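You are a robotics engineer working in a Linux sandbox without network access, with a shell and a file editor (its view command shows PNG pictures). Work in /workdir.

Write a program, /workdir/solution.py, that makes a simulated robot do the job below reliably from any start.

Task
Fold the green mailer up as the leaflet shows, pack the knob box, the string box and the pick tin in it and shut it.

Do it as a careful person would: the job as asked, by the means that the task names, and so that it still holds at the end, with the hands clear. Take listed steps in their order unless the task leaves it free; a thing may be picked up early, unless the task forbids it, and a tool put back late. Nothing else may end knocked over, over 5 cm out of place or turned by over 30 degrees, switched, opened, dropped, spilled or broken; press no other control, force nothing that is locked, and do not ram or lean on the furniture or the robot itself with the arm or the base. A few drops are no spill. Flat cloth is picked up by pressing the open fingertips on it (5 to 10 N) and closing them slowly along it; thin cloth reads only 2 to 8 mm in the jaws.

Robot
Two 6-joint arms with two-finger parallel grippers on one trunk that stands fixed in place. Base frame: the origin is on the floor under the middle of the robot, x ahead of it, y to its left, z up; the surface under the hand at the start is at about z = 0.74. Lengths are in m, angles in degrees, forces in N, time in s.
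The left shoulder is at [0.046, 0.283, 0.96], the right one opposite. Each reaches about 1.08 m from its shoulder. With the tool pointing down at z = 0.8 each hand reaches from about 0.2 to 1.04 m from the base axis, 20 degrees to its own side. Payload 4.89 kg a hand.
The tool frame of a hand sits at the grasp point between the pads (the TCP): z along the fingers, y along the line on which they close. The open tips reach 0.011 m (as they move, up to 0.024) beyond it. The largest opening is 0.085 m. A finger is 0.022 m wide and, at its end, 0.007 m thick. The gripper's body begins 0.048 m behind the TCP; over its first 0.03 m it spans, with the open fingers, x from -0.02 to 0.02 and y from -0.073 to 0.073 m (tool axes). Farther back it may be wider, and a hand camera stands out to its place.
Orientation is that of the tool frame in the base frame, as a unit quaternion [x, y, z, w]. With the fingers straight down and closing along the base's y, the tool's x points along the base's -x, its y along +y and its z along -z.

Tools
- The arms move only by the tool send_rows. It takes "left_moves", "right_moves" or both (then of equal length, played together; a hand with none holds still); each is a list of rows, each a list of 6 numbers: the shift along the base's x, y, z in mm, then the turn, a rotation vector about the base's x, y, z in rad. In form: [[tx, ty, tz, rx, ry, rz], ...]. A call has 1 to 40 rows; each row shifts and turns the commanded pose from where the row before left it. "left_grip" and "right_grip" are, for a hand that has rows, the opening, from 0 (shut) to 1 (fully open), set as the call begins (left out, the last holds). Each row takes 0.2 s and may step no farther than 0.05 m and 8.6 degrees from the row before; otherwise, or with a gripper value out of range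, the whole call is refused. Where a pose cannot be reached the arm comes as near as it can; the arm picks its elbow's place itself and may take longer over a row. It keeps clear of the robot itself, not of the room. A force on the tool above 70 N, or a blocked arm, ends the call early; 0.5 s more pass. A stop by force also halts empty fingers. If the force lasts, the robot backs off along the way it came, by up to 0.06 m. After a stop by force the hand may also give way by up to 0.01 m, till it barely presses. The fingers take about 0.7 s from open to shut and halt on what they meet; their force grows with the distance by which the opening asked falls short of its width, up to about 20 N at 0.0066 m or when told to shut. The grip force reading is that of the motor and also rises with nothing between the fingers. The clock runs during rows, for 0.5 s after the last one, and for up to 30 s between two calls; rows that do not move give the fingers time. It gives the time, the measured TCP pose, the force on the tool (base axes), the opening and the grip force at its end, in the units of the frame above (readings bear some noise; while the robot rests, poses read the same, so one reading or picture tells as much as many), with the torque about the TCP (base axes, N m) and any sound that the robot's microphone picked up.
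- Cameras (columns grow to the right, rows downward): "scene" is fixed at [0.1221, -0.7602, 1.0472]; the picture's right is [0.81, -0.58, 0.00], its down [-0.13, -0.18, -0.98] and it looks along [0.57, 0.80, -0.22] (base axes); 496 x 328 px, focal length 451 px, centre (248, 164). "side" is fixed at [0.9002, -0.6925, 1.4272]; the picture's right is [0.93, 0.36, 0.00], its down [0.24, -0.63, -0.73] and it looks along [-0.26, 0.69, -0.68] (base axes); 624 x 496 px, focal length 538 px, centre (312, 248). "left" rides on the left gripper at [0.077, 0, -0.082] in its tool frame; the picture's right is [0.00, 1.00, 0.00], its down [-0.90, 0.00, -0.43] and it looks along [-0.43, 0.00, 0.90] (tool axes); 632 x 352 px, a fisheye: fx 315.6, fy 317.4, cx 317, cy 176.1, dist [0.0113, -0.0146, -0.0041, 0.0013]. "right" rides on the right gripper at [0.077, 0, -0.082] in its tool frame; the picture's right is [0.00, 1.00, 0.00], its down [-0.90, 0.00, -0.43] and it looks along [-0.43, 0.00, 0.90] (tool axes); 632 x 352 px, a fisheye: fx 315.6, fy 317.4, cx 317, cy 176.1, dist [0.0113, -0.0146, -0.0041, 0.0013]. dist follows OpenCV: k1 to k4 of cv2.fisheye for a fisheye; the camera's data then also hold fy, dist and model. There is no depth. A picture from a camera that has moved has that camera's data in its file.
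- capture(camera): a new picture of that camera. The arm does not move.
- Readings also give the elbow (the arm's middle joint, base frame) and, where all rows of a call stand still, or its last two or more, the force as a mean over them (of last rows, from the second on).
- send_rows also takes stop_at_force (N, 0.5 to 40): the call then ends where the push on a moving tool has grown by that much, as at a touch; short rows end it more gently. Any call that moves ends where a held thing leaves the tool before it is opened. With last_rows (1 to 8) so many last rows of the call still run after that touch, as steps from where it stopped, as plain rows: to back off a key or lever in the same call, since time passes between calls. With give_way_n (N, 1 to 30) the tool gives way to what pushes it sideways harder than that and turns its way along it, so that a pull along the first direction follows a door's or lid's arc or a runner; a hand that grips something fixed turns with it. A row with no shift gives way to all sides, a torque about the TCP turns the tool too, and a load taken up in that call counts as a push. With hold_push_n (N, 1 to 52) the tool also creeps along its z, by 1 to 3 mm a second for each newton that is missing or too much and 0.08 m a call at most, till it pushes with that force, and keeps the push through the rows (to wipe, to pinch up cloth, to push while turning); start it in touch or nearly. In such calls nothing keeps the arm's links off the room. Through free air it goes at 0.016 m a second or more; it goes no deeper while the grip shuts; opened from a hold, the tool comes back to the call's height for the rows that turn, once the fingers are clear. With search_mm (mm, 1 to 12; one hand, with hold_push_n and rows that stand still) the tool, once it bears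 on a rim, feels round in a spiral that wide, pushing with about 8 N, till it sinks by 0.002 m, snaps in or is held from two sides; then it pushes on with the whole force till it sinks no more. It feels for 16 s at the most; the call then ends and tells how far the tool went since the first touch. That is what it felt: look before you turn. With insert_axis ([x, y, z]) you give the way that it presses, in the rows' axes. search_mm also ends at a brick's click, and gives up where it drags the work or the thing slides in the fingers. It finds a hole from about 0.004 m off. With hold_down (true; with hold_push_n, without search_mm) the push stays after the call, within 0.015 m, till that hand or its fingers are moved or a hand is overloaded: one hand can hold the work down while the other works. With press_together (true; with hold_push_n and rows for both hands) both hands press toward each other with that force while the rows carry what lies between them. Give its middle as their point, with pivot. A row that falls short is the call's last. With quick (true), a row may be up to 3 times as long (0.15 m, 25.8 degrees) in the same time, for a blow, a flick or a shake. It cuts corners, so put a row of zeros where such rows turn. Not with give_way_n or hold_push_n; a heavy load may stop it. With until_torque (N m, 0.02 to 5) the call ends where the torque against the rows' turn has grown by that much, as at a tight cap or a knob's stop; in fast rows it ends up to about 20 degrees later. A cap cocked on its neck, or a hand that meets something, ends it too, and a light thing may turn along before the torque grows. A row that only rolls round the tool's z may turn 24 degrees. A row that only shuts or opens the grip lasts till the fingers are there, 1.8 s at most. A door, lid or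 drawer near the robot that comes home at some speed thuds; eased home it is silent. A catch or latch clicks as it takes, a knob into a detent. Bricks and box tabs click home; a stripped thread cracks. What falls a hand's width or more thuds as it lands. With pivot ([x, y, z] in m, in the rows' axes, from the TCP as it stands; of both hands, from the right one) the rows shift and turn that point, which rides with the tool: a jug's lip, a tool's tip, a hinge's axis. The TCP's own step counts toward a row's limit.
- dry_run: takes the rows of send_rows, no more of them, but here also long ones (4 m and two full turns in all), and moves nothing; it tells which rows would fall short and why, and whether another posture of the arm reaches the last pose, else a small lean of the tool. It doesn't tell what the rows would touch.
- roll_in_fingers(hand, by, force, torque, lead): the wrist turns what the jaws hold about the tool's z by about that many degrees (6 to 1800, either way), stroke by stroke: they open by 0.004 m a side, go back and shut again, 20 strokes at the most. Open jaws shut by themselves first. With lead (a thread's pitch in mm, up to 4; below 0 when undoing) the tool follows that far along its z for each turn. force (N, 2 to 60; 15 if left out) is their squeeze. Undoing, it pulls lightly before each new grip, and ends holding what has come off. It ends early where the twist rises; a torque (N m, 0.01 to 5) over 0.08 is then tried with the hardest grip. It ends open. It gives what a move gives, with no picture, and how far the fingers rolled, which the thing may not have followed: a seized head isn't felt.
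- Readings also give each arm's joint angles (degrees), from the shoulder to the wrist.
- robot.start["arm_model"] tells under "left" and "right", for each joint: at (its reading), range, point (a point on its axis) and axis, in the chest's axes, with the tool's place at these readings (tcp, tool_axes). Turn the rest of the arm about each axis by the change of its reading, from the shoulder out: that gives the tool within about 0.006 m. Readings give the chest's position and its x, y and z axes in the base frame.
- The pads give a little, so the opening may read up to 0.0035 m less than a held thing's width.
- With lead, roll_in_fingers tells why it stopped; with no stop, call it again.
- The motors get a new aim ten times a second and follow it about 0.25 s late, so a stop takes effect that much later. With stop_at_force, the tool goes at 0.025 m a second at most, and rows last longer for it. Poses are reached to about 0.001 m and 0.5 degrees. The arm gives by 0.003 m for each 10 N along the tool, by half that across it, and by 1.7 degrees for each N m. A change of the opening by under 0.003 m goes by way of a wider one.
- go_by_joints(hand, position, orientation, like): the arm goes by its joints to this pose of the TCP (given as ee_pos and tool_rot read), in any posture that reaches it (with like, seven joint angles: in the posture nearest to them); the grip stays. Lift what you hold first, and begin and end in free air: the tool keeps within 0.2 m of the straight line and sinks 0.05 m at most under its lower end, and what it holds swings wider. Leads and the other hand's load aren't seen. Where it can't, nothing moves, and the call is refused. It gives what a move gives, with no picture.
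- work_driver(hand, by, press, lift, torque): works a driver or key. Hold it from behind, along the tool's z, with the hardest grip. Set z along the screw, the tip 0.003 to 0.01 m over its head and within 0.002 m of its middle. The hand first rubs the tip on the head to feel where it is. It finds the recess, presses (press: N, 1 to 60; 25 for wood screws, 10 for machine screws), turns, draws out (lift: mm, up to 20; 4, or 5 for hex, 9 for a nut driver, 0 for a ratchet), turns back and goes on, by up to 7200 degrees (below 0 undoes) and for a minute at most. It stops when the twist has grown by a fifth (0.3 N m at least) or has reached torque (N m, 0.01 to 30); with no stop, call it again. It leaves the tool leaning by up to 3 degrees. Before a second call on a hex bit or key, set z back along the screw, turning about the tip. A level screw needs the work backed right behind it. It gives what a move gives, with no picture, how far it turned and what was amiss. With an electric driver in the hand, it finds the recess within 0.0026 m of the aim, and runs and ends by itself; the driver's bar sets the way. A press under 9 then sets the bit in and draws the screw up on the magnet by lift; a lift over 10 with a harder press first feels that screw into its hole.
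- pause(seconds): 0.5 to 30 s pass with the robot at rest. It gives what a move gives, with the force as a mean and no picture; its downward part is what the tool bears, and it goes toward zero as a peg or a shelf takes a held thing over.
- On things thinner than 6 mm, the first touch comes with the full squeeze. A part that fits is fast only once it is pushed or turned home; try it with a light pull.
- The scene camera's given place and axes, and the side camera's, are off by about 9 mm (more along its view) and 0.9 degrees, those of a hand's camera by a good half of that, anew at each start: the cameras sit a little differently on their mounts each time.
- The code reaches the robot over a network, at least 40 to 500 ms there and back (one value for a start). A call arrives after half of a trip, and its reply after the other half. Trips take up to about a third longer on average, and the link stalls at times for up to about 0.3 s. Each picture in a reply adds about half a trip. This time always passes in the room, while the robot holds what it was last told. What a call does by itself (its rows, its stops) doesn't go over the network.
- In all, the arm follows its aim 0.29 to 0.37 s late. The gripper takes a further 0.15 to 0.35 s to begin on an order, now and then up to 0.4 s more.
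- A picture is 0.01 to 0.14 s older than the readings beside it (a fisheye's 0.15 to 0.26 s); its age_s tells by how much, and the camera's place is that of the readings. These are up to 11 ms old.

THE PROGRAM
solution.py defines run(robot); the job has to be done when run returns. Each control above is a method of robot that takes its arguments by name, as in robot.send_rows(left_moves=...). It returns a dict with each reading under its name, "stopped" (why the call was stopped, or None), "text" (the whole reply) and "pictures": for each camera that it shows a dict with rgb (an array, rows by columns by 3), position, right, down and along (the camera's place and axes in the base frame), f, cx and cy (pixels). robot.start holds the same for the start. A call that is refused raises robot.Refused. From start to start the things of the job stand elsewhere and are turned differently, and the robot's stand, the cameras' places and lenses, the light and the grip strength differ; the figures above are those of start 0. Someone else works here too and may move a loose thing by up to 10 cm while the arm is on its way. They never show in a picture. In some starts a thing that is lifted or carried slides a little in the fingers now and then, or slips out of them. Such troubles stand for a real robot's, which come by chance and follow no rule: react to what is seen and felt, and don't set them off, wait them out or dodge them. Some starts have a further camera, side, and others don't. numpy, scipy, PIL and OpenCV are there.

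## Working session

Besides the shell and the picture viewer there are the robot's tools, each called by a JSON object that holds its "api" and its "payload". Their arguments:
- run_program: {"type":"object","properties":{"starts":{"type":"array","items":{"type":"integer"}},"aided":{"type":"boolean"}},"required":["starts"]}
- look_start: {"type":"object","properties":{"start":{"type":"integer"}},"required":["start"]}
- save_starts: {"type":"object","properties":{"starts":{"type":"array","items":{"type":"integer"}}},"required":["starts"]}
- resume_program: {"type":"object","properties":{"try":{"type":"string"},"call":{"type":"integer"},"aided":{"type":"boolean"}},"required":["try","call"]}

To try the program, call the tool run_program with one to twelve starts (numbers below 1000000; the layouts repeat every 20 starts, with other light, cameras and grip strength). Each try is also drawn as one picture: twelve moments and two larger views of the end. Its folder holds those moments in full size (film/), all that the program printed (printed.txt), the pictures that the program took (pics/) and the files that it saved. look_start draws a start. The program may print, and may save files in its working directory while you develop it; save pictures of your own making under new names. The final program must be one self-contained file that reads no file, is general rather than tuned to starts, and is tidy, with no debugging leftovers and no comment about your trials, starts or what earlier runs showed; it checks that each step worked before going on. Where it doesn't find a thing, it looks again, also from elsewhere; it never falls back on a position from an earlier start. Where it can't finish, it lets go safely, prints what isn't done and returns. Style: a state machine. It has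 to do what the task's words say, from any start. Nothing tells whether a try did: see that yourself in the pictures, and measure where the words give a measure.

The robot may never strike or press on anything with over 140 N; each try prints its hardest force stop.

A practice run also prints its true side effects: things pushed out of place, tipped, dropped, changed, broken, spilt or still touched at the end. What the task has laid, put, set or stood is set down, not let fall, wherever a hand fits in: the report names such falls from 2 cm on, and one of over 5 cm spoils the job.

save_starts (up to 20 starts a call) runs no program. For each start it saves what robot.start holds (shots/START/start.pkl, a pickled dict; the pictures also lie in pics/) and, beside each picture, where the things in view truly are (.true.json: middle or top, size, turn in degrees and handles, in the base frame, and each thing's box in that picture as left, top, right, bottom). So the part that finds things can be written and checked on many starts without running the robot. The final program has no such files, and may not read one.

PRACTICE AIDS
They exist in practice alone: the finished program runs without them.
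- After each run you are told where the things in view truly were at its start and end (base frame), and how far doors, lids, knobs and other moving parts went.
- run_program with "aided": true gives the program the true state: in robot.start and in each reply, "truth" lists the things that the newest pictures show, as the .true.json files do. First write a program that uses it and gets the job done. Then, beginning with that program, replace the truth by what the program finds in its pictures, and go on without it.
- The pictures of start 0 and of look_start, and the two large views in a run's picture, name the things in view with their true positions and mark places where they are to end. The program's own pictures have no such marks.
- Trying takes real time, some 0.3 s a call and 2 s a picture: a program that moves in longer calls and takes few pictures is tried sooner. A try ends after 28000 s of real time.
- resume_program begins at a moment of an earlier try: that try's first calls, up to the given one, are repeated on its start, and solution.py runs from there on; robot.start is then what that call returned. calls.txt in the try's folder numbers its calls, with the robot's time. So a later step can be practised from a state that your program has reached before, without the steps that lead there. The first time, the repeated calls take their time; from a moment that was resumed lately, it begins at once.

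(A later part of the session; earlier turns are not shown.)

View /workdir/work/m_side0.png

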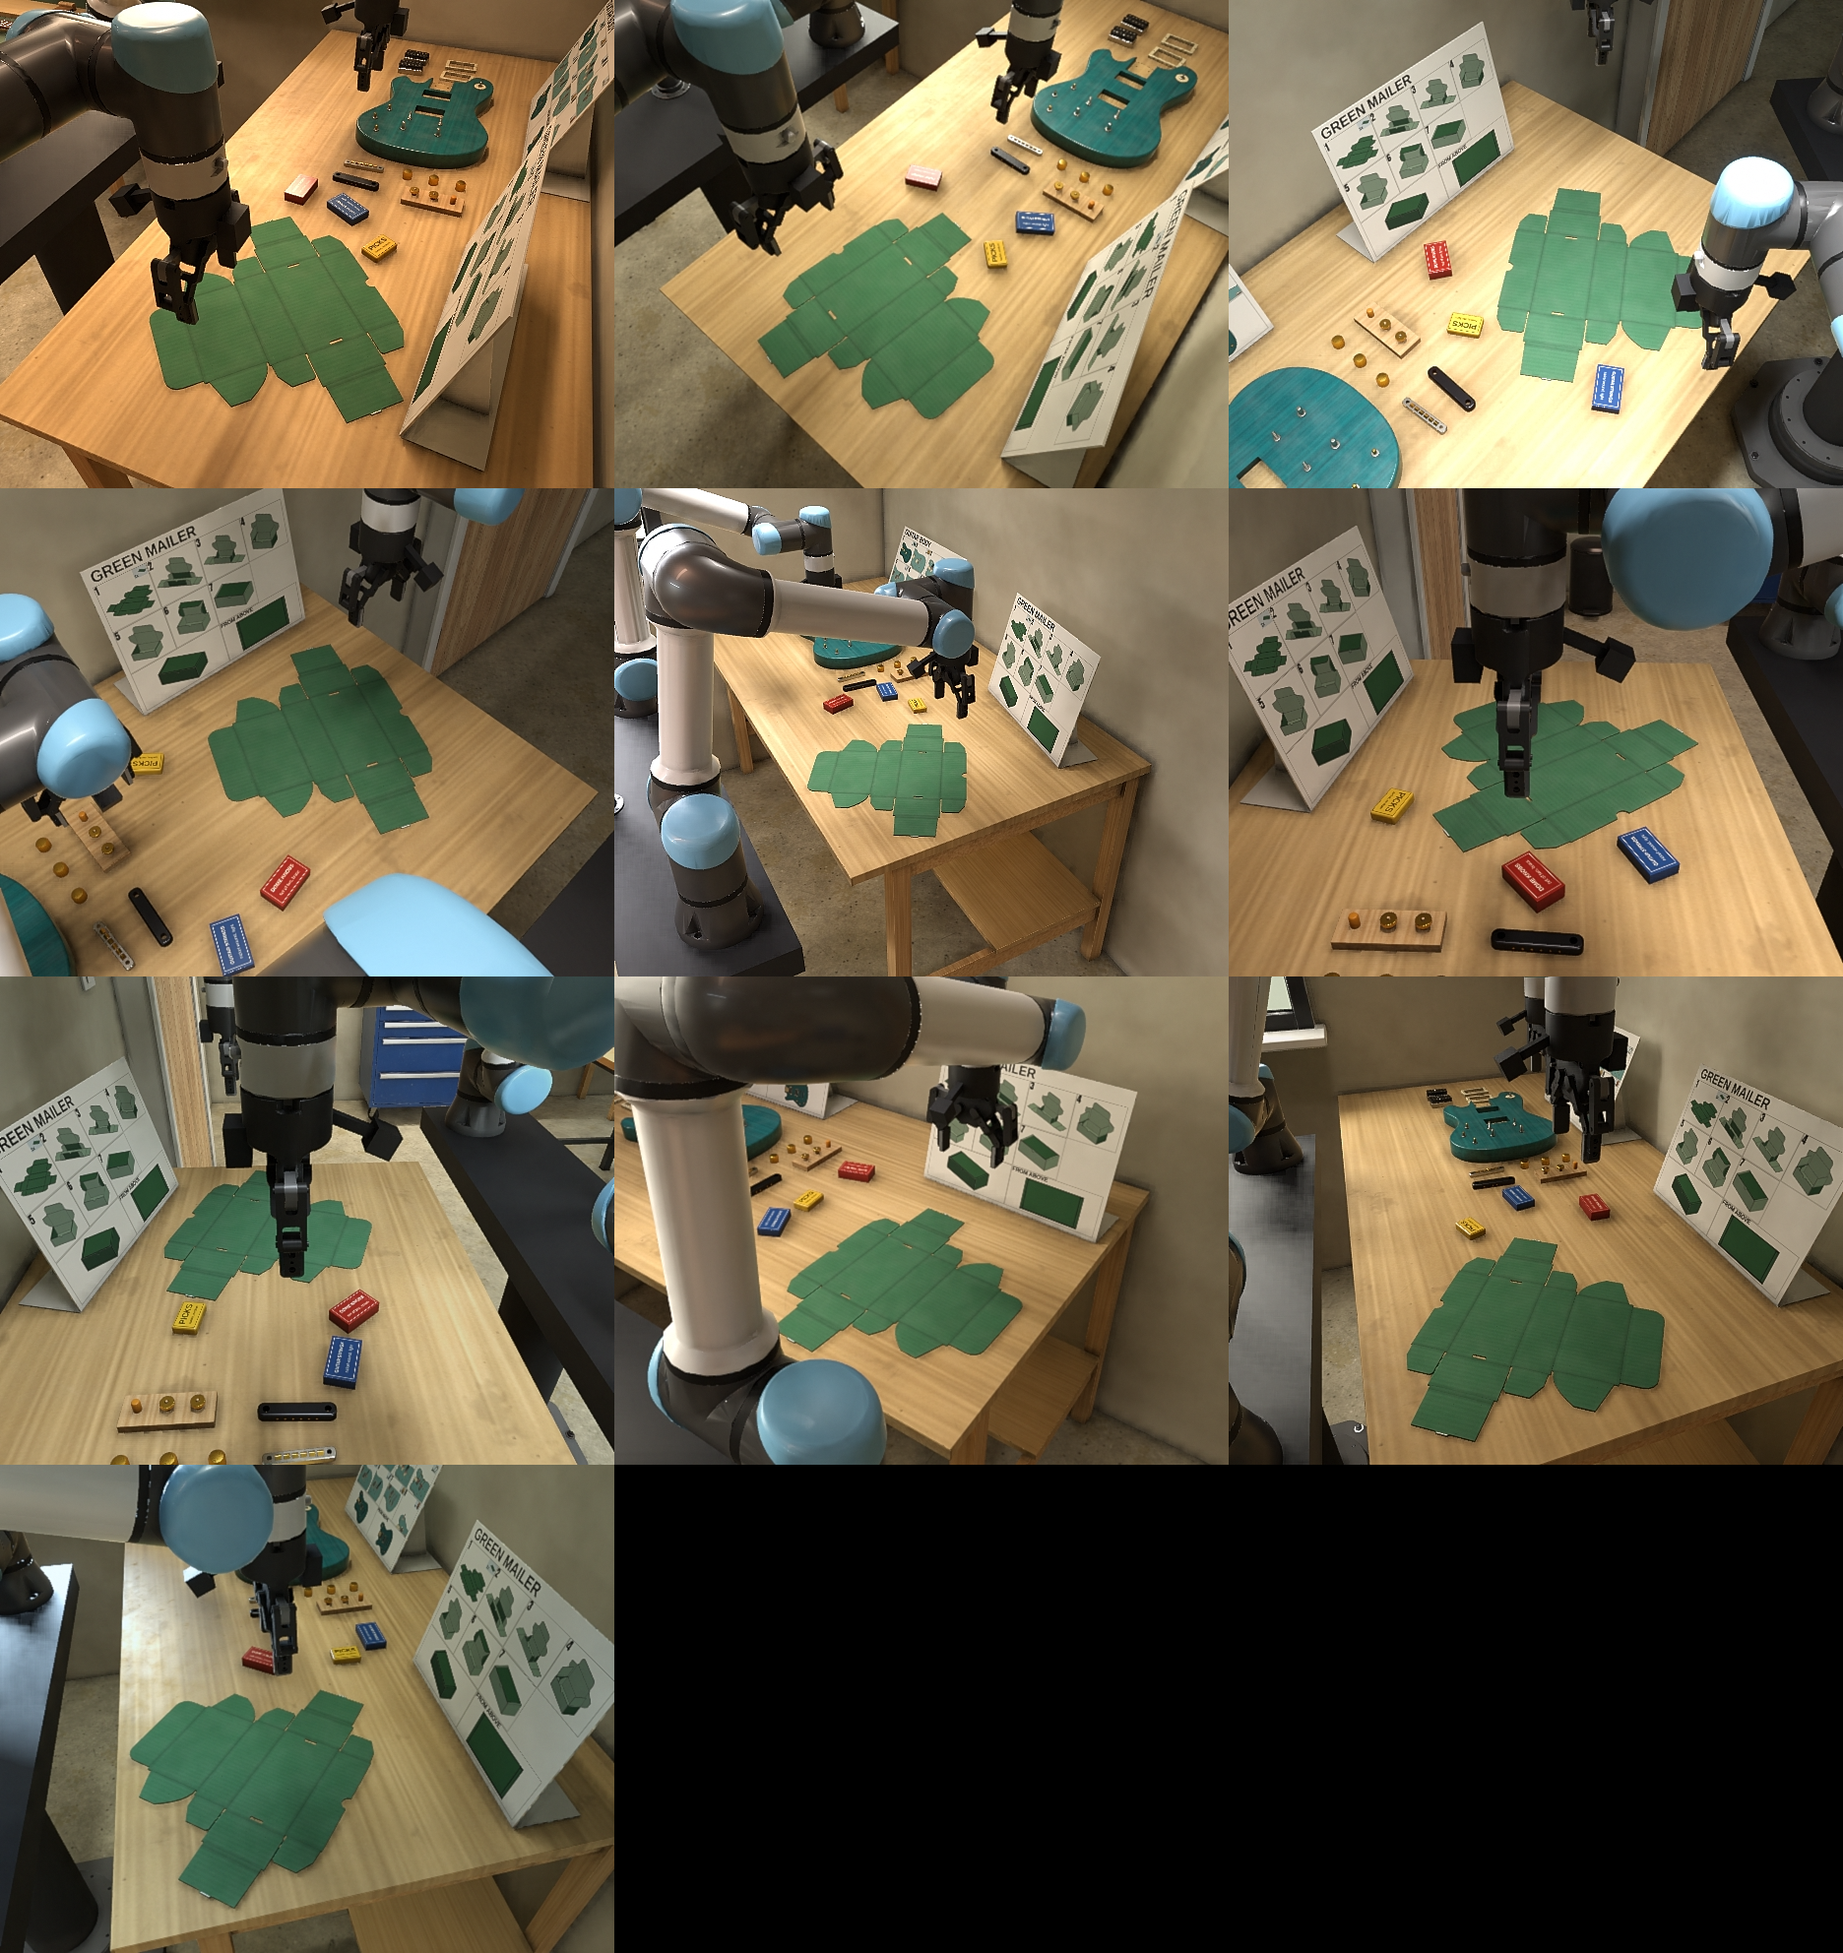

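View /workdir/work/m_side1.png

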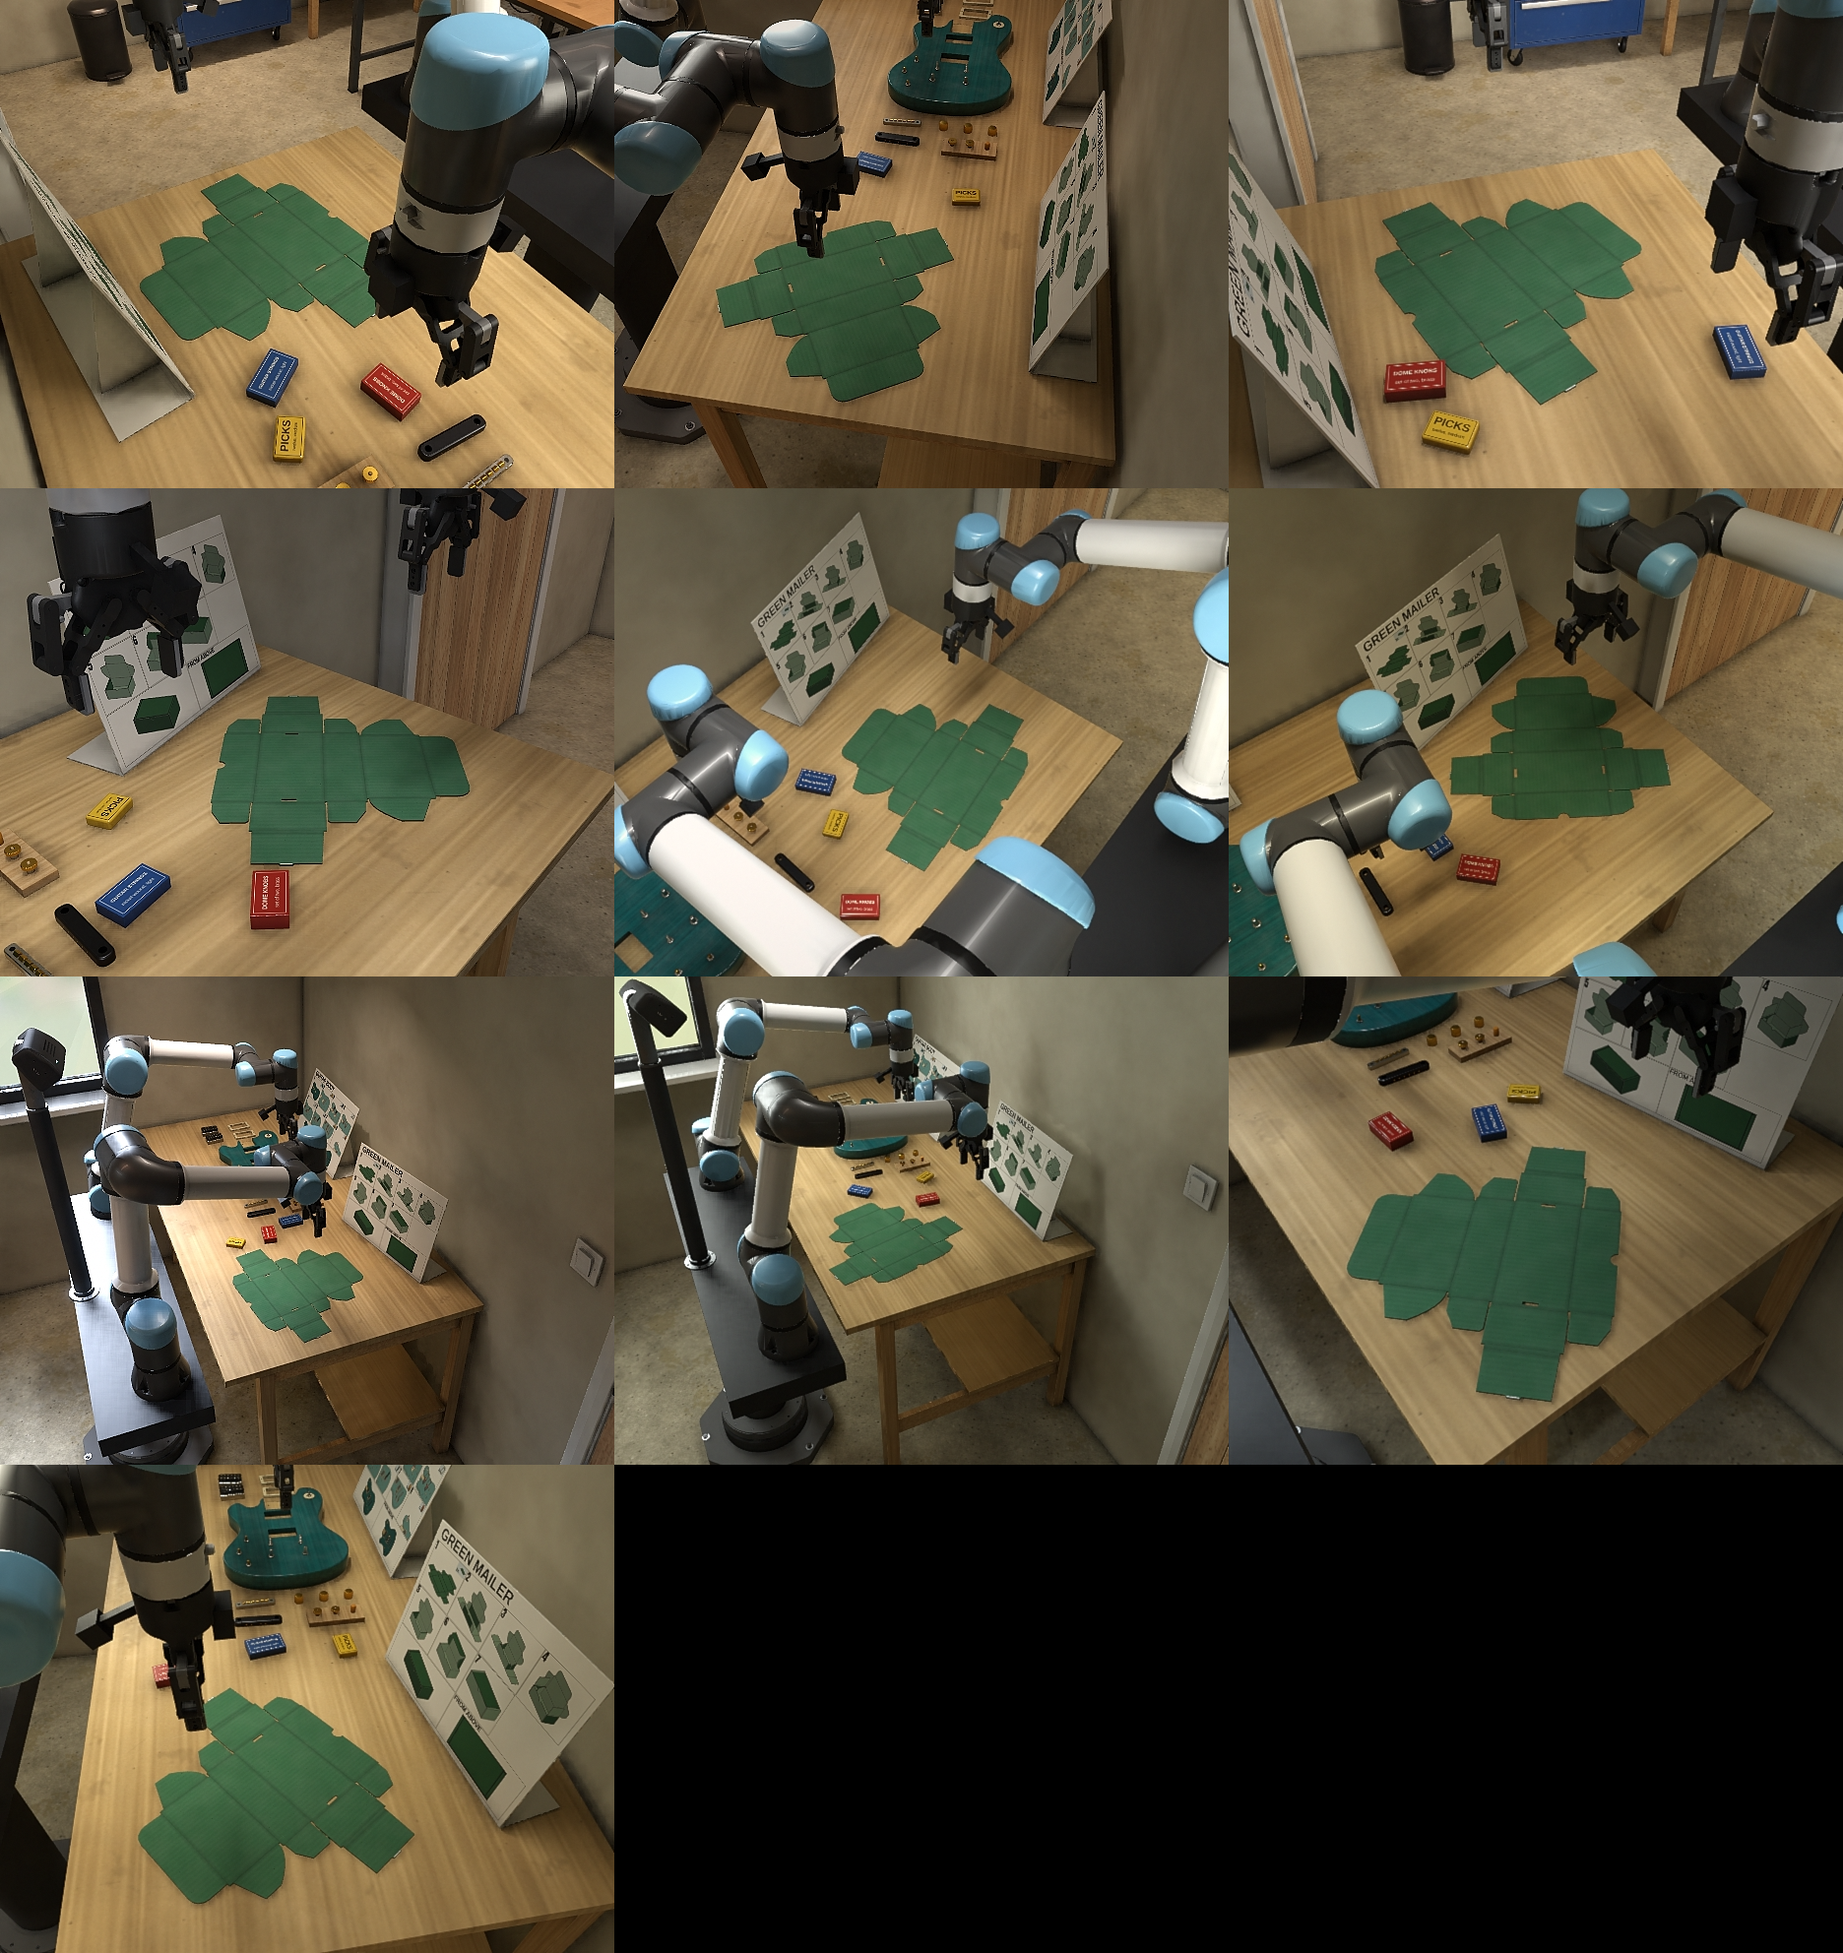

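View /workdir/work/m_scene0.png

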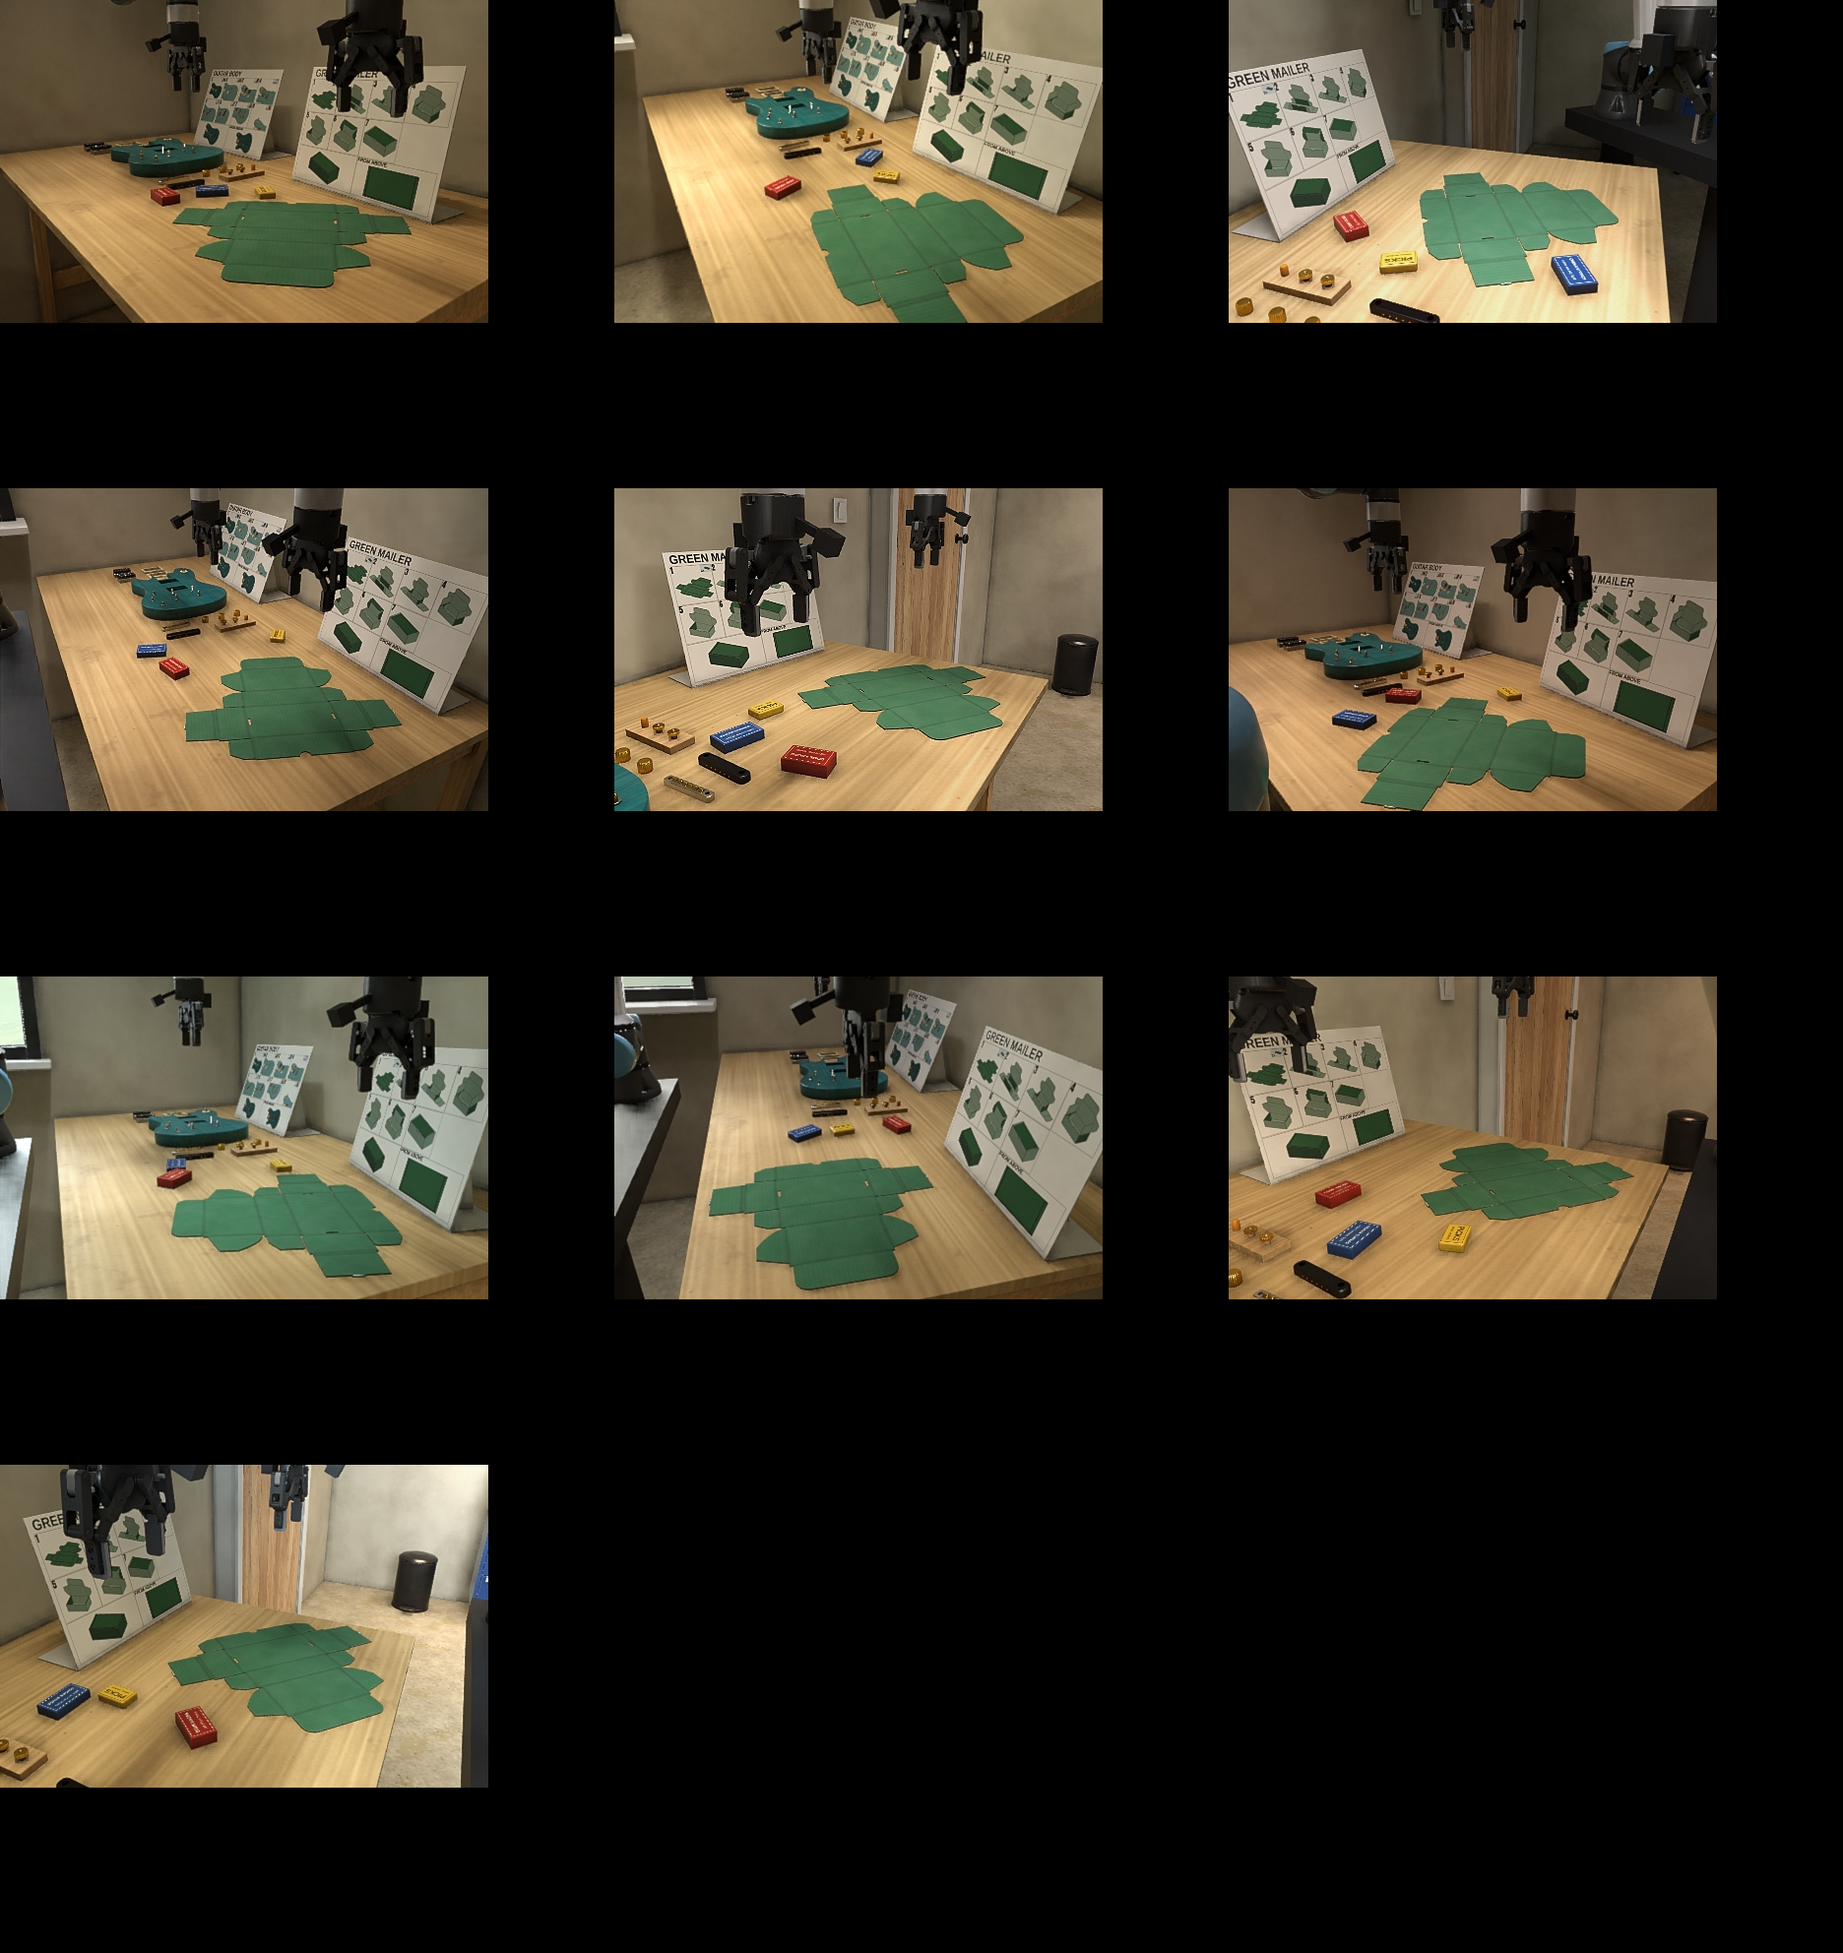

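```bash
cd /workdir; cat > work/geom.py <<'E'
import json,glob,numpy as np,collections
acc=collections.defaultdict(lambda:collections.defaultdict(list))
for s in range(20):
    seen={}
    for f in glob.glob(f'shots/{s}/pics/*.true.json'):
        for t in json.load(open(f))['things']: seen[t['name']]=t
    m=seen['green mailer']; a=np.radians(m['yaw']); c=np.array(m['centre'])
    R=np.array([[np.cos(a),-np.sin(a),0],[np.sin(a),np.cos(a),0],[0,0,1]])
    for n,t in seen.items():
        if n.startswith('green mailer '):
            for k in ('centre','pivot','top'):
                if k in t: acc[n][k].append(R.T@(np.array(t[k])-c)*1000)
            if 'handles' in t: acc[n]['h'].append(R.T@(np.array(t['handles'][0])-c)*1000)
            if 'axis' in t: acc[n]['axis'].append(R.T@np.array(t['axis'])); acc[n]['so'].append(t['shut_open']); acc[n]['now'].append([t['now']])
for n in sorted(acc):
    print(n[13:],{k:np.round(np.mean(v,0),1).tolist() for k,v in acc[n].items()},len(acc[n]['centre']))
E
python3 work/geom.py
cat > solution.py <<'E'
import numpy as np
from scipy.spatial.transform import Rotation as Rot
def rows(p0,R0,p1,R1):
    d=(np.array(p1)-p0)*1000; w=(R1*R0.inv()).as_rotvec()
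    n=int(max(np.ceil(np.linalg.norm(d)/40),np.ceil(np.linalg.norm(w)/0.13),1))
    return [list(d/n)+list(w/n)]*n
def run(robot):
    st=robot.start
    print([k for k in st], dir(robot))
    print(st.get('truth'))
    p=np.array(st['right_ee_pos']); R=Rot.from_quat(st['right_tool_rot']); D=R
    def go(p1,R1,g=None):
        nonlocal p,R
        r=robot.send_rows(right_moves=rows(p,R,p1,R1)+[[0]*6]*2, **({} if g is None else {'right_grip':g})); p=np.array(p1);R=R1
        print(r['text'], list(r['pictures']))
        r=robot.capture(camera='right')
        print(r['text'], list(r['pictures']), [t['name'] for t in r.get('truth',[])])
    go([0.65,-0.17,0.95],D)
    go([0.65,-0.17,1.05],D)
    go([0.80,-0.22,0.93],Rot.from_euler('y',-50,degrees=True)*D)
    go([0.86,-0.22,0.93],Rot.from_euler('y',-50,degrees=True)*D)
    go([0.88,-0.14,0.93],Rot.from_euler('y',-50,degrees=True)*D)
    go([0.88,-0.30,0.93],Rot.from_euler('y',-50,degrees=True)*D)
    go([0.65,-0.17,0.95],D)
    Y=Rot.from_euler('z',44,degrees=True)*D
    for x,y in [(0.695,-0.131),(0.58,-0.244),(0.695-0.1,-0.131+0.1),(0.795,-0.231)]:
        go([x,y,0.86],Y)
    go([0.5,-0.4,0.86],D,0)
    robot.capture(camera='side');robot.capture(camera='scene')
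E
```

```text
back wall {'centre': [-0.4, 82.3, 0.0], 'pivot': [-0.2, 51.7, 0.0], 'axis': [1.0, 0.0, 0.0], 'so': [90.0, 0.0], 'now': [0.0]} 12
front wall {'centre': [-0.1, -81.7, 0.0], 'pivot': [-0.3, -51.6, 0.0], 'axis': [-1.0, -0.0, 0.0], 'so': [90.0, 0.0], 'now': [0.0]} 6
inside {'top': [0.0, 4.1, 2.0]} 0
left back ear {'centre': [-117.6, 80.7, 0.0], 'pivot': [-95.1, 82.8, 0.0], 'h': [-134.6, 76.8, 0.0], 'axis': [0.0, 1.0, 0.0], 'so': [90.0, 0.0], 'now': [0.0]} 8
left front ear {'centre': [-117.8, -80.6, 0.0], 'pivot': [-95.1, -82.9, 0.0], 'h': [-134.6, -76.7, 0.0], 'axis': [-0.0, 1.0, 0.0], 'so': [90.0, 0.0], 'now': [0.0]} 4
left inner wall {'centre': [-196.0, -0.0, 0.0], 'pivot': [-166.2, 0.0, 0.0], 'h': [-218.2, -0.2, 0.0], 'axis': [-0.0, 1.0, 0.0], 'so': [90.0, 0.0], 'now': [0.0]} 5
left lid wing {'centre': [-109.7, 162.4, 0.0], 'pivot': [-87.5, 160.8, 0.0], 'h': [-131.7, 172.7, 0.0], 'axis': [-0.0, 1.0, 0.0], 'so': [90.0, 0.0], 'now': [0.0]} 4
left outer wall {'centre': [-129.2, 0.3, 0.0], 'pivot': [-98.5, 0.3, 0.0], 'axis': [0.0, 1.0, 0.0], 'so': [90.0, 0.0], 'now': [0.0]} 6
left wall top {'centre': [-163.0, 0.1, 0.0], 'pivot': [-159.6, 0.0, 0.0], 'axis': [0.0, 1.0, 0.0], 'so': [90.0, 0.0], 'now': [0.0]} 6
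lid {'centre': [-0.2, 162.5, 0.0], 'pivot': [-0.2, 112.5, 0.0], 'axis': [1.0, -0.0, 0.0], 'so': [90.0, 0.0], 'now': [0.0]} 13
right back ear {'centre': [117.5, 80.5, 0.0], 'pivot': [94.8, 82.8, 0.0], 'h': [134.4, 76.5, 0.0], 'axis': [-0.0, -1.0, 0.0], 'so': [90.0, 0.0], 'now': [0.0]} 9
right front ear {'centre': [117.3, -80.8, 0.0], 'pivot': [94.8, -83.1, 0.0], 'h': [134.2, -76.9, 0.0], 'axis': [-0.0, -1.0, 0.0], 'so': [90.0, 0.0], 'now': [0.0]} 4
right inner wall {'centre': [196.2, 0.2, 0.0], 'pivot': [166.2, 0.2, 0.0], 'h': [218.4, 0.4, 0.0], 'axis': [0.0, -1.0, 0.0], 'so': [90.0, 0.0], 'now': [0.0]} 6
right lid wing {'centre': [109.2, 162.5, 0.0], 'pivot': [86.8, 160.9, 0.0], 'h': [130.7, 172.6, 0.0], 'axis': [0.0, -1.0, 0.0], 'so': [90.0, 0.0], 'now': [0.0]} 8
right outer wall {'centre': [129.2, -0.2, 0.0], 'pivot': [98.2, -0.1, 0.0], 'axis': [-0.0, -1.0, 0.0], 'so': [90.0, 0.0], 'now': [0.0]} 7
right wall top {'centre': [162.9, -0.2, 0.0], 'pivot': [159.6, -0.4, 0.0], 'axis': [-0.0, -1.0, 0.0], 'so': [90.0, 0.0], 'now': [0.0]} 6
tuck flap {'centre': [-0.4, 239.4, 0.0], 'pivot': [-0.4, 212.3, 0.0], 'h': [-0.4, 258.5, 0.0], 'axis': [1.0, 0.0, 0.0], 'so': [90.0, 0.0], 'now': [0.0]} 8
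```

{"api": "run_program", "payload": {"starts": [0], "aided": true}}

```text
start 0: the program ran to its end; ended at 28 s after 26 calls; force stops 0; side effects: none; picture: runs/002_start0/film.png
truly, at the start (base frame, m): green mailer middle [0.695, -0.131, 0.741], turned 134.0 degrees; knob box middle [0.563, 0.145, 0.751], turned 85.0 degrees; green mailer inside top [0.692, -0.134, 0.743], turned 134.0 degrees; string box middle [0.674, 0.119, 0.749], turned 151.0 degrees; pick tin middle [0.766, 0.03, 0.748], turned 64.0 degrees; green mailer left lid wing middle [0.654, -0.322, 0.741], turned to 0.0 degrees (shut 90.0, open 0.0); tailpiece middle [0.66, 0.22, 0.746], turned -93.0 degrees; saddle bridge middle [0.66, 0.283, 0.747], turned -87.0 degrees; thumbwheel middle [0.79, 0.21, 0.765], turned -90.0 degrees; green mailer left back ear middle [0.718, -0.271, 0.741], turned to 0.0 degrees (shut 90.0, open 0.0); dome knob middle [0.76, 0.283, 0.749], turned -90.0 degrees; green mailer lid middle [0.578, -0.244, 0.741], turned to -0.0 degrees (shut 90.0, open 0.0); thumbwheel middle [0.83, 0.21, 0.765], turned -90.0 degrees; green mailer tuck flap middle [0.523, -0.297, 0.741], turned to -0.0 degrees (shut 90.0, open 0.0); dome knob middle [0.818, 0.283, 0.749], turned -90.0 degrees; thumbwheel block middle [0.83, 0.21, 0.754], turned -90.0 degrees
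truly, at the end (base frame, m): green mailer middle [0.695, -0.131, 0.741], turned 134.0 degrees; knob box middle [0.563, 0.145, 0.751], turned 85.0 degrees; green mailer inside top [0.692, -0.134, 0.743], turned 134.0 degrees; string box middle [0.674, 0.119, 0.749], turned 151.0 degrees; pick tin middle [0.766, 0.03, 0.748], turned 64.0 degrees; green mailer tuck flap middle [0.523, -0.297, 0.741], turned to -0.0 degrees (shut 90.0, open 0.0); green mailer left lid wing middle [0.654, -0.322, 0.741], turned to 0.0 degrees (shut 90.0, open 0.0); green mailer lid middle [0.578, -0.244, 0.741], turned to -0.0 degrees (shut 90.0, open 0.0); tailpiece middle [0.66, 0.22, 0.746], turned -93.0 degrees; saddle bridge middle [0.66, 0.283, 0.747], turned -87.0 degrees; thumbwheel middle [0.79, 0.21, 0.765], turned -90.0 degrees; green mailer right lid wing middle [0.502, -0.165, 0.741], turned to 0.0 degrees (shut 90.0, open 0.0); dome knob middle [0.76, 0.283, 0.749], turned -90.0 degrees; green mailer back wall middle [0.636, -0.188, 0.741], turned to -0.0 degrees (shut 90.0, open 0.0); thumbwheel middle [0.83, 0.21, 0.765], turned -90.0 degrees; green mailer left back ear middle [0.718, -0.271, 0.741], turned to 0.0 degrees (shut 90.0, open 0.0)
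truly, parts that move: green mailer left lid wing turns from 90 (shut) to 0 (open) degrees: 0 at the start, 0 to 0 on the way, 0 at the end; green mailer left back ear turns from 90 (shut) to 0 (open) degrees: 0 at the start, 0 to 0 on the way, 0 at the end; green mailer lid turns from 90 (shut) to 0 (open) degrees: -0 at the start, -0 to -0 on the way, -0 at the end; green mailer tuck flap turns from 90 (shut) to 0 (open) degrees: -0 at the start, -0 to -0 on the way, -0 at the end; green mailer back wall turns from 90 (shut) to 0 (open) degrees: -0 at the start, -0 to -0 on the way, -0 at the end; green mailer right back ear turns from 90 (shut) to 0 (open) degrees: 0 at the start, 0 to 0 on the way, 0 at the end; green mailer right outer wall turns from 90 (shut) to 0 (open) degrees: -0 at the start, -0 to -0 on the way, -0 at the end; green mailer front wall turns from 90 (shut) to 0 (open) degrees: 0 at the start, 0 to 0 on the way, 0 at the end
een mailer right lid wing', 'green mailer front wall', 'green mailer lid', 'tailpiece', 'saddle bridge']
clock: 24.9
left_ee_pos: [0.6722, 0.2206, 0.9928]
left_tool_rot: [0.0, 1.0, 0.0, 0.0]
left_force: [-0.4, 0.1, 0.2]
left_mean force: [0.15, 0.12, 0.21]
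left_moment: [0.03, -0.02, -0.03]
left_gripper_width: 0.0853
left_grasp_force: 0.0
left_joint angles: [6.0, 21.6, 0.0, 86.2, 107.9, 90.0, 6.0]
left_elbow: [0.2157, 0.3954, 1.356]
right_ee_pos: [0.7952, -0.231, 0.8607]
right_tool_rot: [-0.373, 0.928, 0.0, 0.0]
right_force: [0.3, -0.2, 0.9]
right_mean force: [0.48, -0.41, -0.33]
right_moment: [-0.01, -0.01, 0.01]
right_gripper_width: 0.0851
right_grasp_force: 0.2
right_joint angles: [4.3, 43.4, 0.0, 71.7, 115.0, 90.0, -39.6]
right_elbow: [0.3538, -0.391, 1.269]
right joints allow a turn about the tool's z of: [210.0, -130.0]
chest position: [0.0001, 0.0001, 0.9601]
chest axes: [[1.0, 0.0, 0.0], [0.0, 1.0, 0.0], [0.0, 0.0, 1.0]] []
taken ['right'] ['green mailer', 'knob box', 'green mailer inside', 'string box', 'pick tin', 'green mailer left outer wall', 'green mailer left wall top', 'green mailer left inner wall', 'green mailer left front ear', 'green mailer left back ear', 'leaflet', 'green mailer front wall', 'green mailer back wall', 'green mailer left lid wing', 'tailpiece', 'green mailer lid']
clock: 28.0
left_ee_pos: [0.6721, 0.2207, 0.9929]
left_tool_rot: [0.0, 1.0, 0.0, 0.0]
left_force: [-0.1, 0.6, 0.7]
left_mean force: [-0.06, 0.09, -0.02]
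left_moment: [0.02, 0.0, 0.02]
left_gripper_width: 0.0853
left_grasp_force: 0.0
left_joint angles: [6.0, 21.6, 0.0, 86.2, 107.9, 90.0, 6.1]
left_elbow: [0.2157, 0.3954, 1.356]
right_ee_pos: [0.5015, -0.3974, 0.8602]
right_tool_rot: [0.001, 1.0, -0.002, -0.001]
right_force: [0.6, 0.5, 0.1]
right_mean force: [-0.84, -0.15, -0.15]
right_moment: [0.05, -0.03, 0.0]
right_gripper_width: 0.0002
right_grasp_force: 16.4
right_joint angles: [-14.6, 6.4, 0.0, 129.2, 135.6, 90.2, -14.5]
right_elbow: [0.1091, -0.4247, 1.3802]
right joints allow a turn about the tool's z of: [190.0, -160.0]
chest position: [0.0001, 0.0001, 0.9601]
chest axes: [[1.0, -0.0001, 0.0], [0.0001, 1.0, 0.0], [0.0, 0.0, 1.0]] []
taken ['right'] ['green mailer', 'knob box', 'green mailer inside', 'string box', 'pick tin', 'green mailer tuck flap', 'green mailer left lid wing', 'green mailer lid', 'tailpiece', 'saddle bridge', 'thumbwheel', 'green mailer right lid wing', 'dome knob', 'green mailer back wall', 'thumbwheel', 'green mailer left back ear']
```

```bash
cd /workdir; ls runs/002_start0 runs/002_start0/*/; head -c 1500 runs/002_start0/printed.txt; cat runs/002_start0/calls.txt | cut -c1-200 | head -8
```

```text
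runs/002_start0:
calls.txt
film
film.png
pics
printed.txt
solution.py

runs/002_start0/film/:
00_0s.png
01_7s.png
02_7s.png
03_12s.png
04_12s.png
05_17s.png
06_17s.png
07_25s.png
08_25s.png
09_28s.png
10_28s.png
11_28s.png

runs/002_start0/pics/:
000_left.json
000_left.png
000_right.json
000_right.png
000_scene.json
000_scene.png
000_side.json
000_side.png
002_right.json
002_right.png
004_right.json
004_right.png
007_right.json
007_right.png
009_right.json
009_right.png
011_right.json
011_right.png
014_right.json
014_right.png
016_right.json
016_right.png
019_right.json
019_right.png
021_right.json
021_right.png
023_right.json
023_right.png
026_right.json
026_right.png
028_right.json
028_right.png
029_side.json
029_side.png
030_scene.json
030_scene.png
['stopped', 'text', 'clock', 'left_ee_pos', 'left_tool_rot', 'left_force', 'left_moment', 'left_gripper_width', 'left_grasp_force', 'left_joint angles', 'left_elbow', 'right_ee_pos', 'right_tool_rot', 'right_force', 'right_moment', 'right_gripper_width', 'right_grasp_force', 'right_joint angles', 'right_elbow', 'chest position', 'chest axes', 'truth', 'pictures', 'arm_model'] ['Refused', '__class__', '__delattr__', '__dict__', '__dir__', '__doc__', '__eq__', '__firstlineno__', '__format__', '__ge__', '__getattr__', '__getattribute__', '__getstate__', '__gt__', '__hash__', '__init__', '__init_subclass__', '__le__', '__lt__', '__module__', '__ne__', '__new__', '__reduce__', '__reduce_ex__', '__repr__', '__setattr__', '__sizeof__', '__static_attributes__', '__str__', '__subclasshook__', '__weakref__', '_answer', '_n', 'start']
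[{'name': 'green mailer', 'centre': [0.695, -0.131, 0.741], 'size': [0.196, 0.103, 0.003], 'yaw': 134.0, 'tilt': 0, 'foot_top_z': [0.74, 0.743]}, {'name': 'knob box', 'centre': [0.563, 0.145, 0.751], 'size': [0.074, 0.044, 0.022], 'yaw': 85.0, 'tilt': 0, 'foot_top_z': [0.74, 0.762]}, {'name': 'green mailer inside', 'top': [0.692, -0.134, 0.743], 'size': [0.152, 0.076], 'yaw': 134.0}, {'name': 'string box', 'centre': [0.674, 0.119, 0.749], 'size': [0.078, 0.046, 0.018], 'yaw': 151.0, 'tilt': 0, 'foot_top_z': [0.74, 0.758]}, {'name': 'pick tin', 'centre': [0.766, 0.03, 0.748], 'size': [0.06, 0.04, 0.017], 'yaw': 64.0, 'tilt': 0, 'foot_top_z': [0.74, 0.757]},1 2.1 s send_rows
2 2.2 s capture
3 3.9 s send_rows
4 4.0 s capture
5 6.6 s send_rows
6 6.8 s capture
7 8.3 s send_rows
8 8.4 s capture
```

View /workdir/runs/002_start0/film.png

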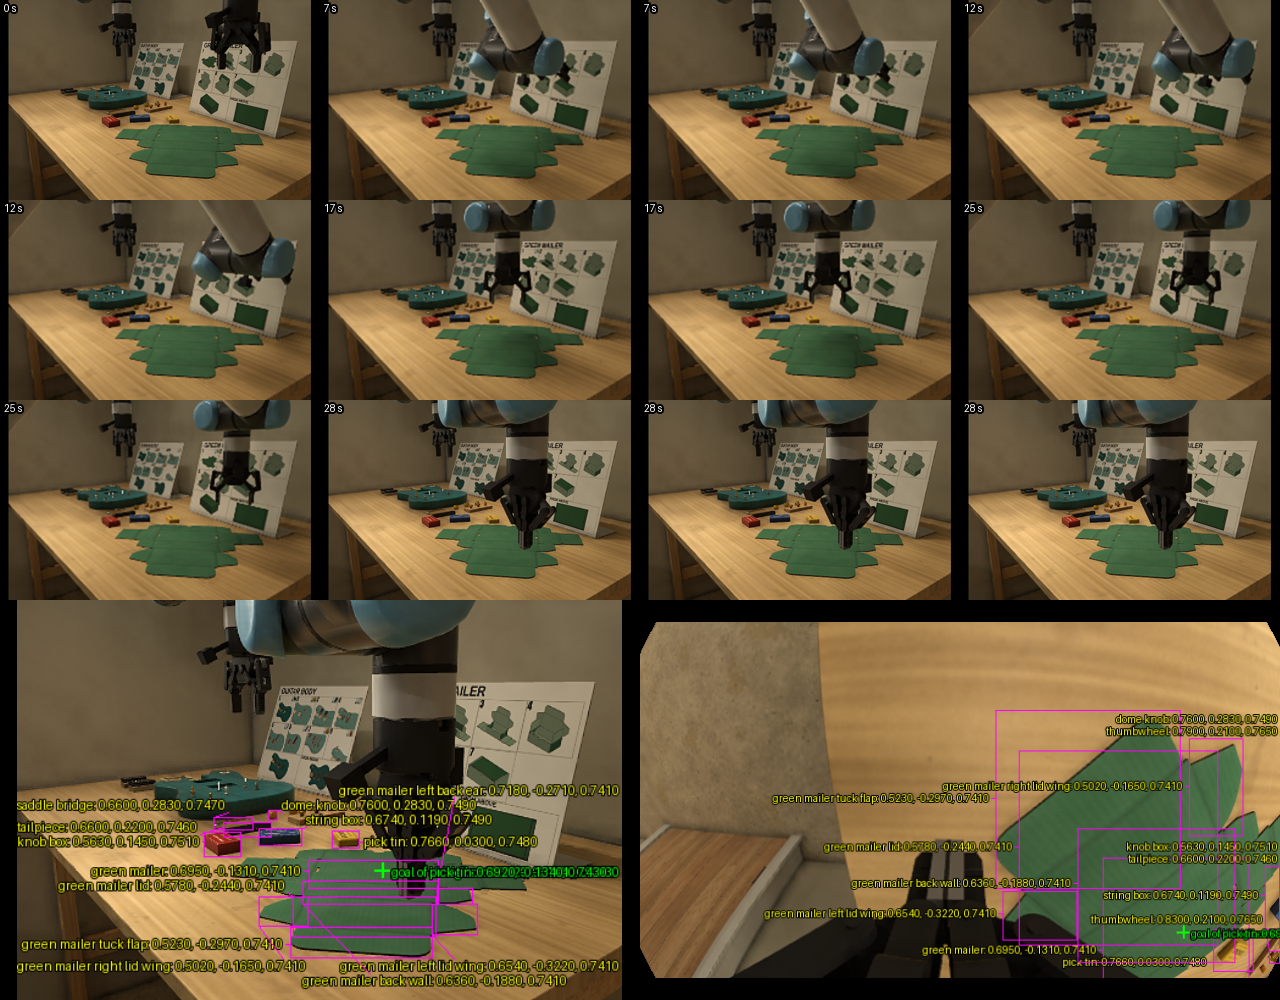

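```bash
cd /workdir; cat > work/mont.py <<'E'
import sys
from PIL import Image
def mont(files,out,cols=2,scale=1.0,rot=False):
    ims=[Image.open(f).convert('RGB') for f in files]
    if rot: ims=[i.rotate(180) for i in ims]
    ims=[i.resize((int(i.width*scale),int(i.height*scale)),Image.LANCZOS) for i in ims]
    W=max(i.width for i in ims);H=max(i.height for i in ims)
    M=Image.new('RGB',(W*cols,H*((len(ims)+cols-1)//cols)))
    for k,i in enumerate(ims): M.paste(i,((k%cols)*W,(k//cols)*H))
    M.save(out)
if __name__=='__main__':
    mont(sys.argv[4:],sys.argv[1],int(sys.argv[2]),abs(float(sys.argv[3])),float(sys.argv[3])<0)
E
P=runs/002_start0/pics; python3 work/mont.py work/a.png 2 -1.4 $P/007_right.png $P/009_right.png $P/011_right.png $P/014_right.png;  python3 work/mont.py work/b.png 2 -1.3 $P/004_right.png $P/019_right.png $P/021_right.png $P/023_right.png
```

```text
(no output)
```

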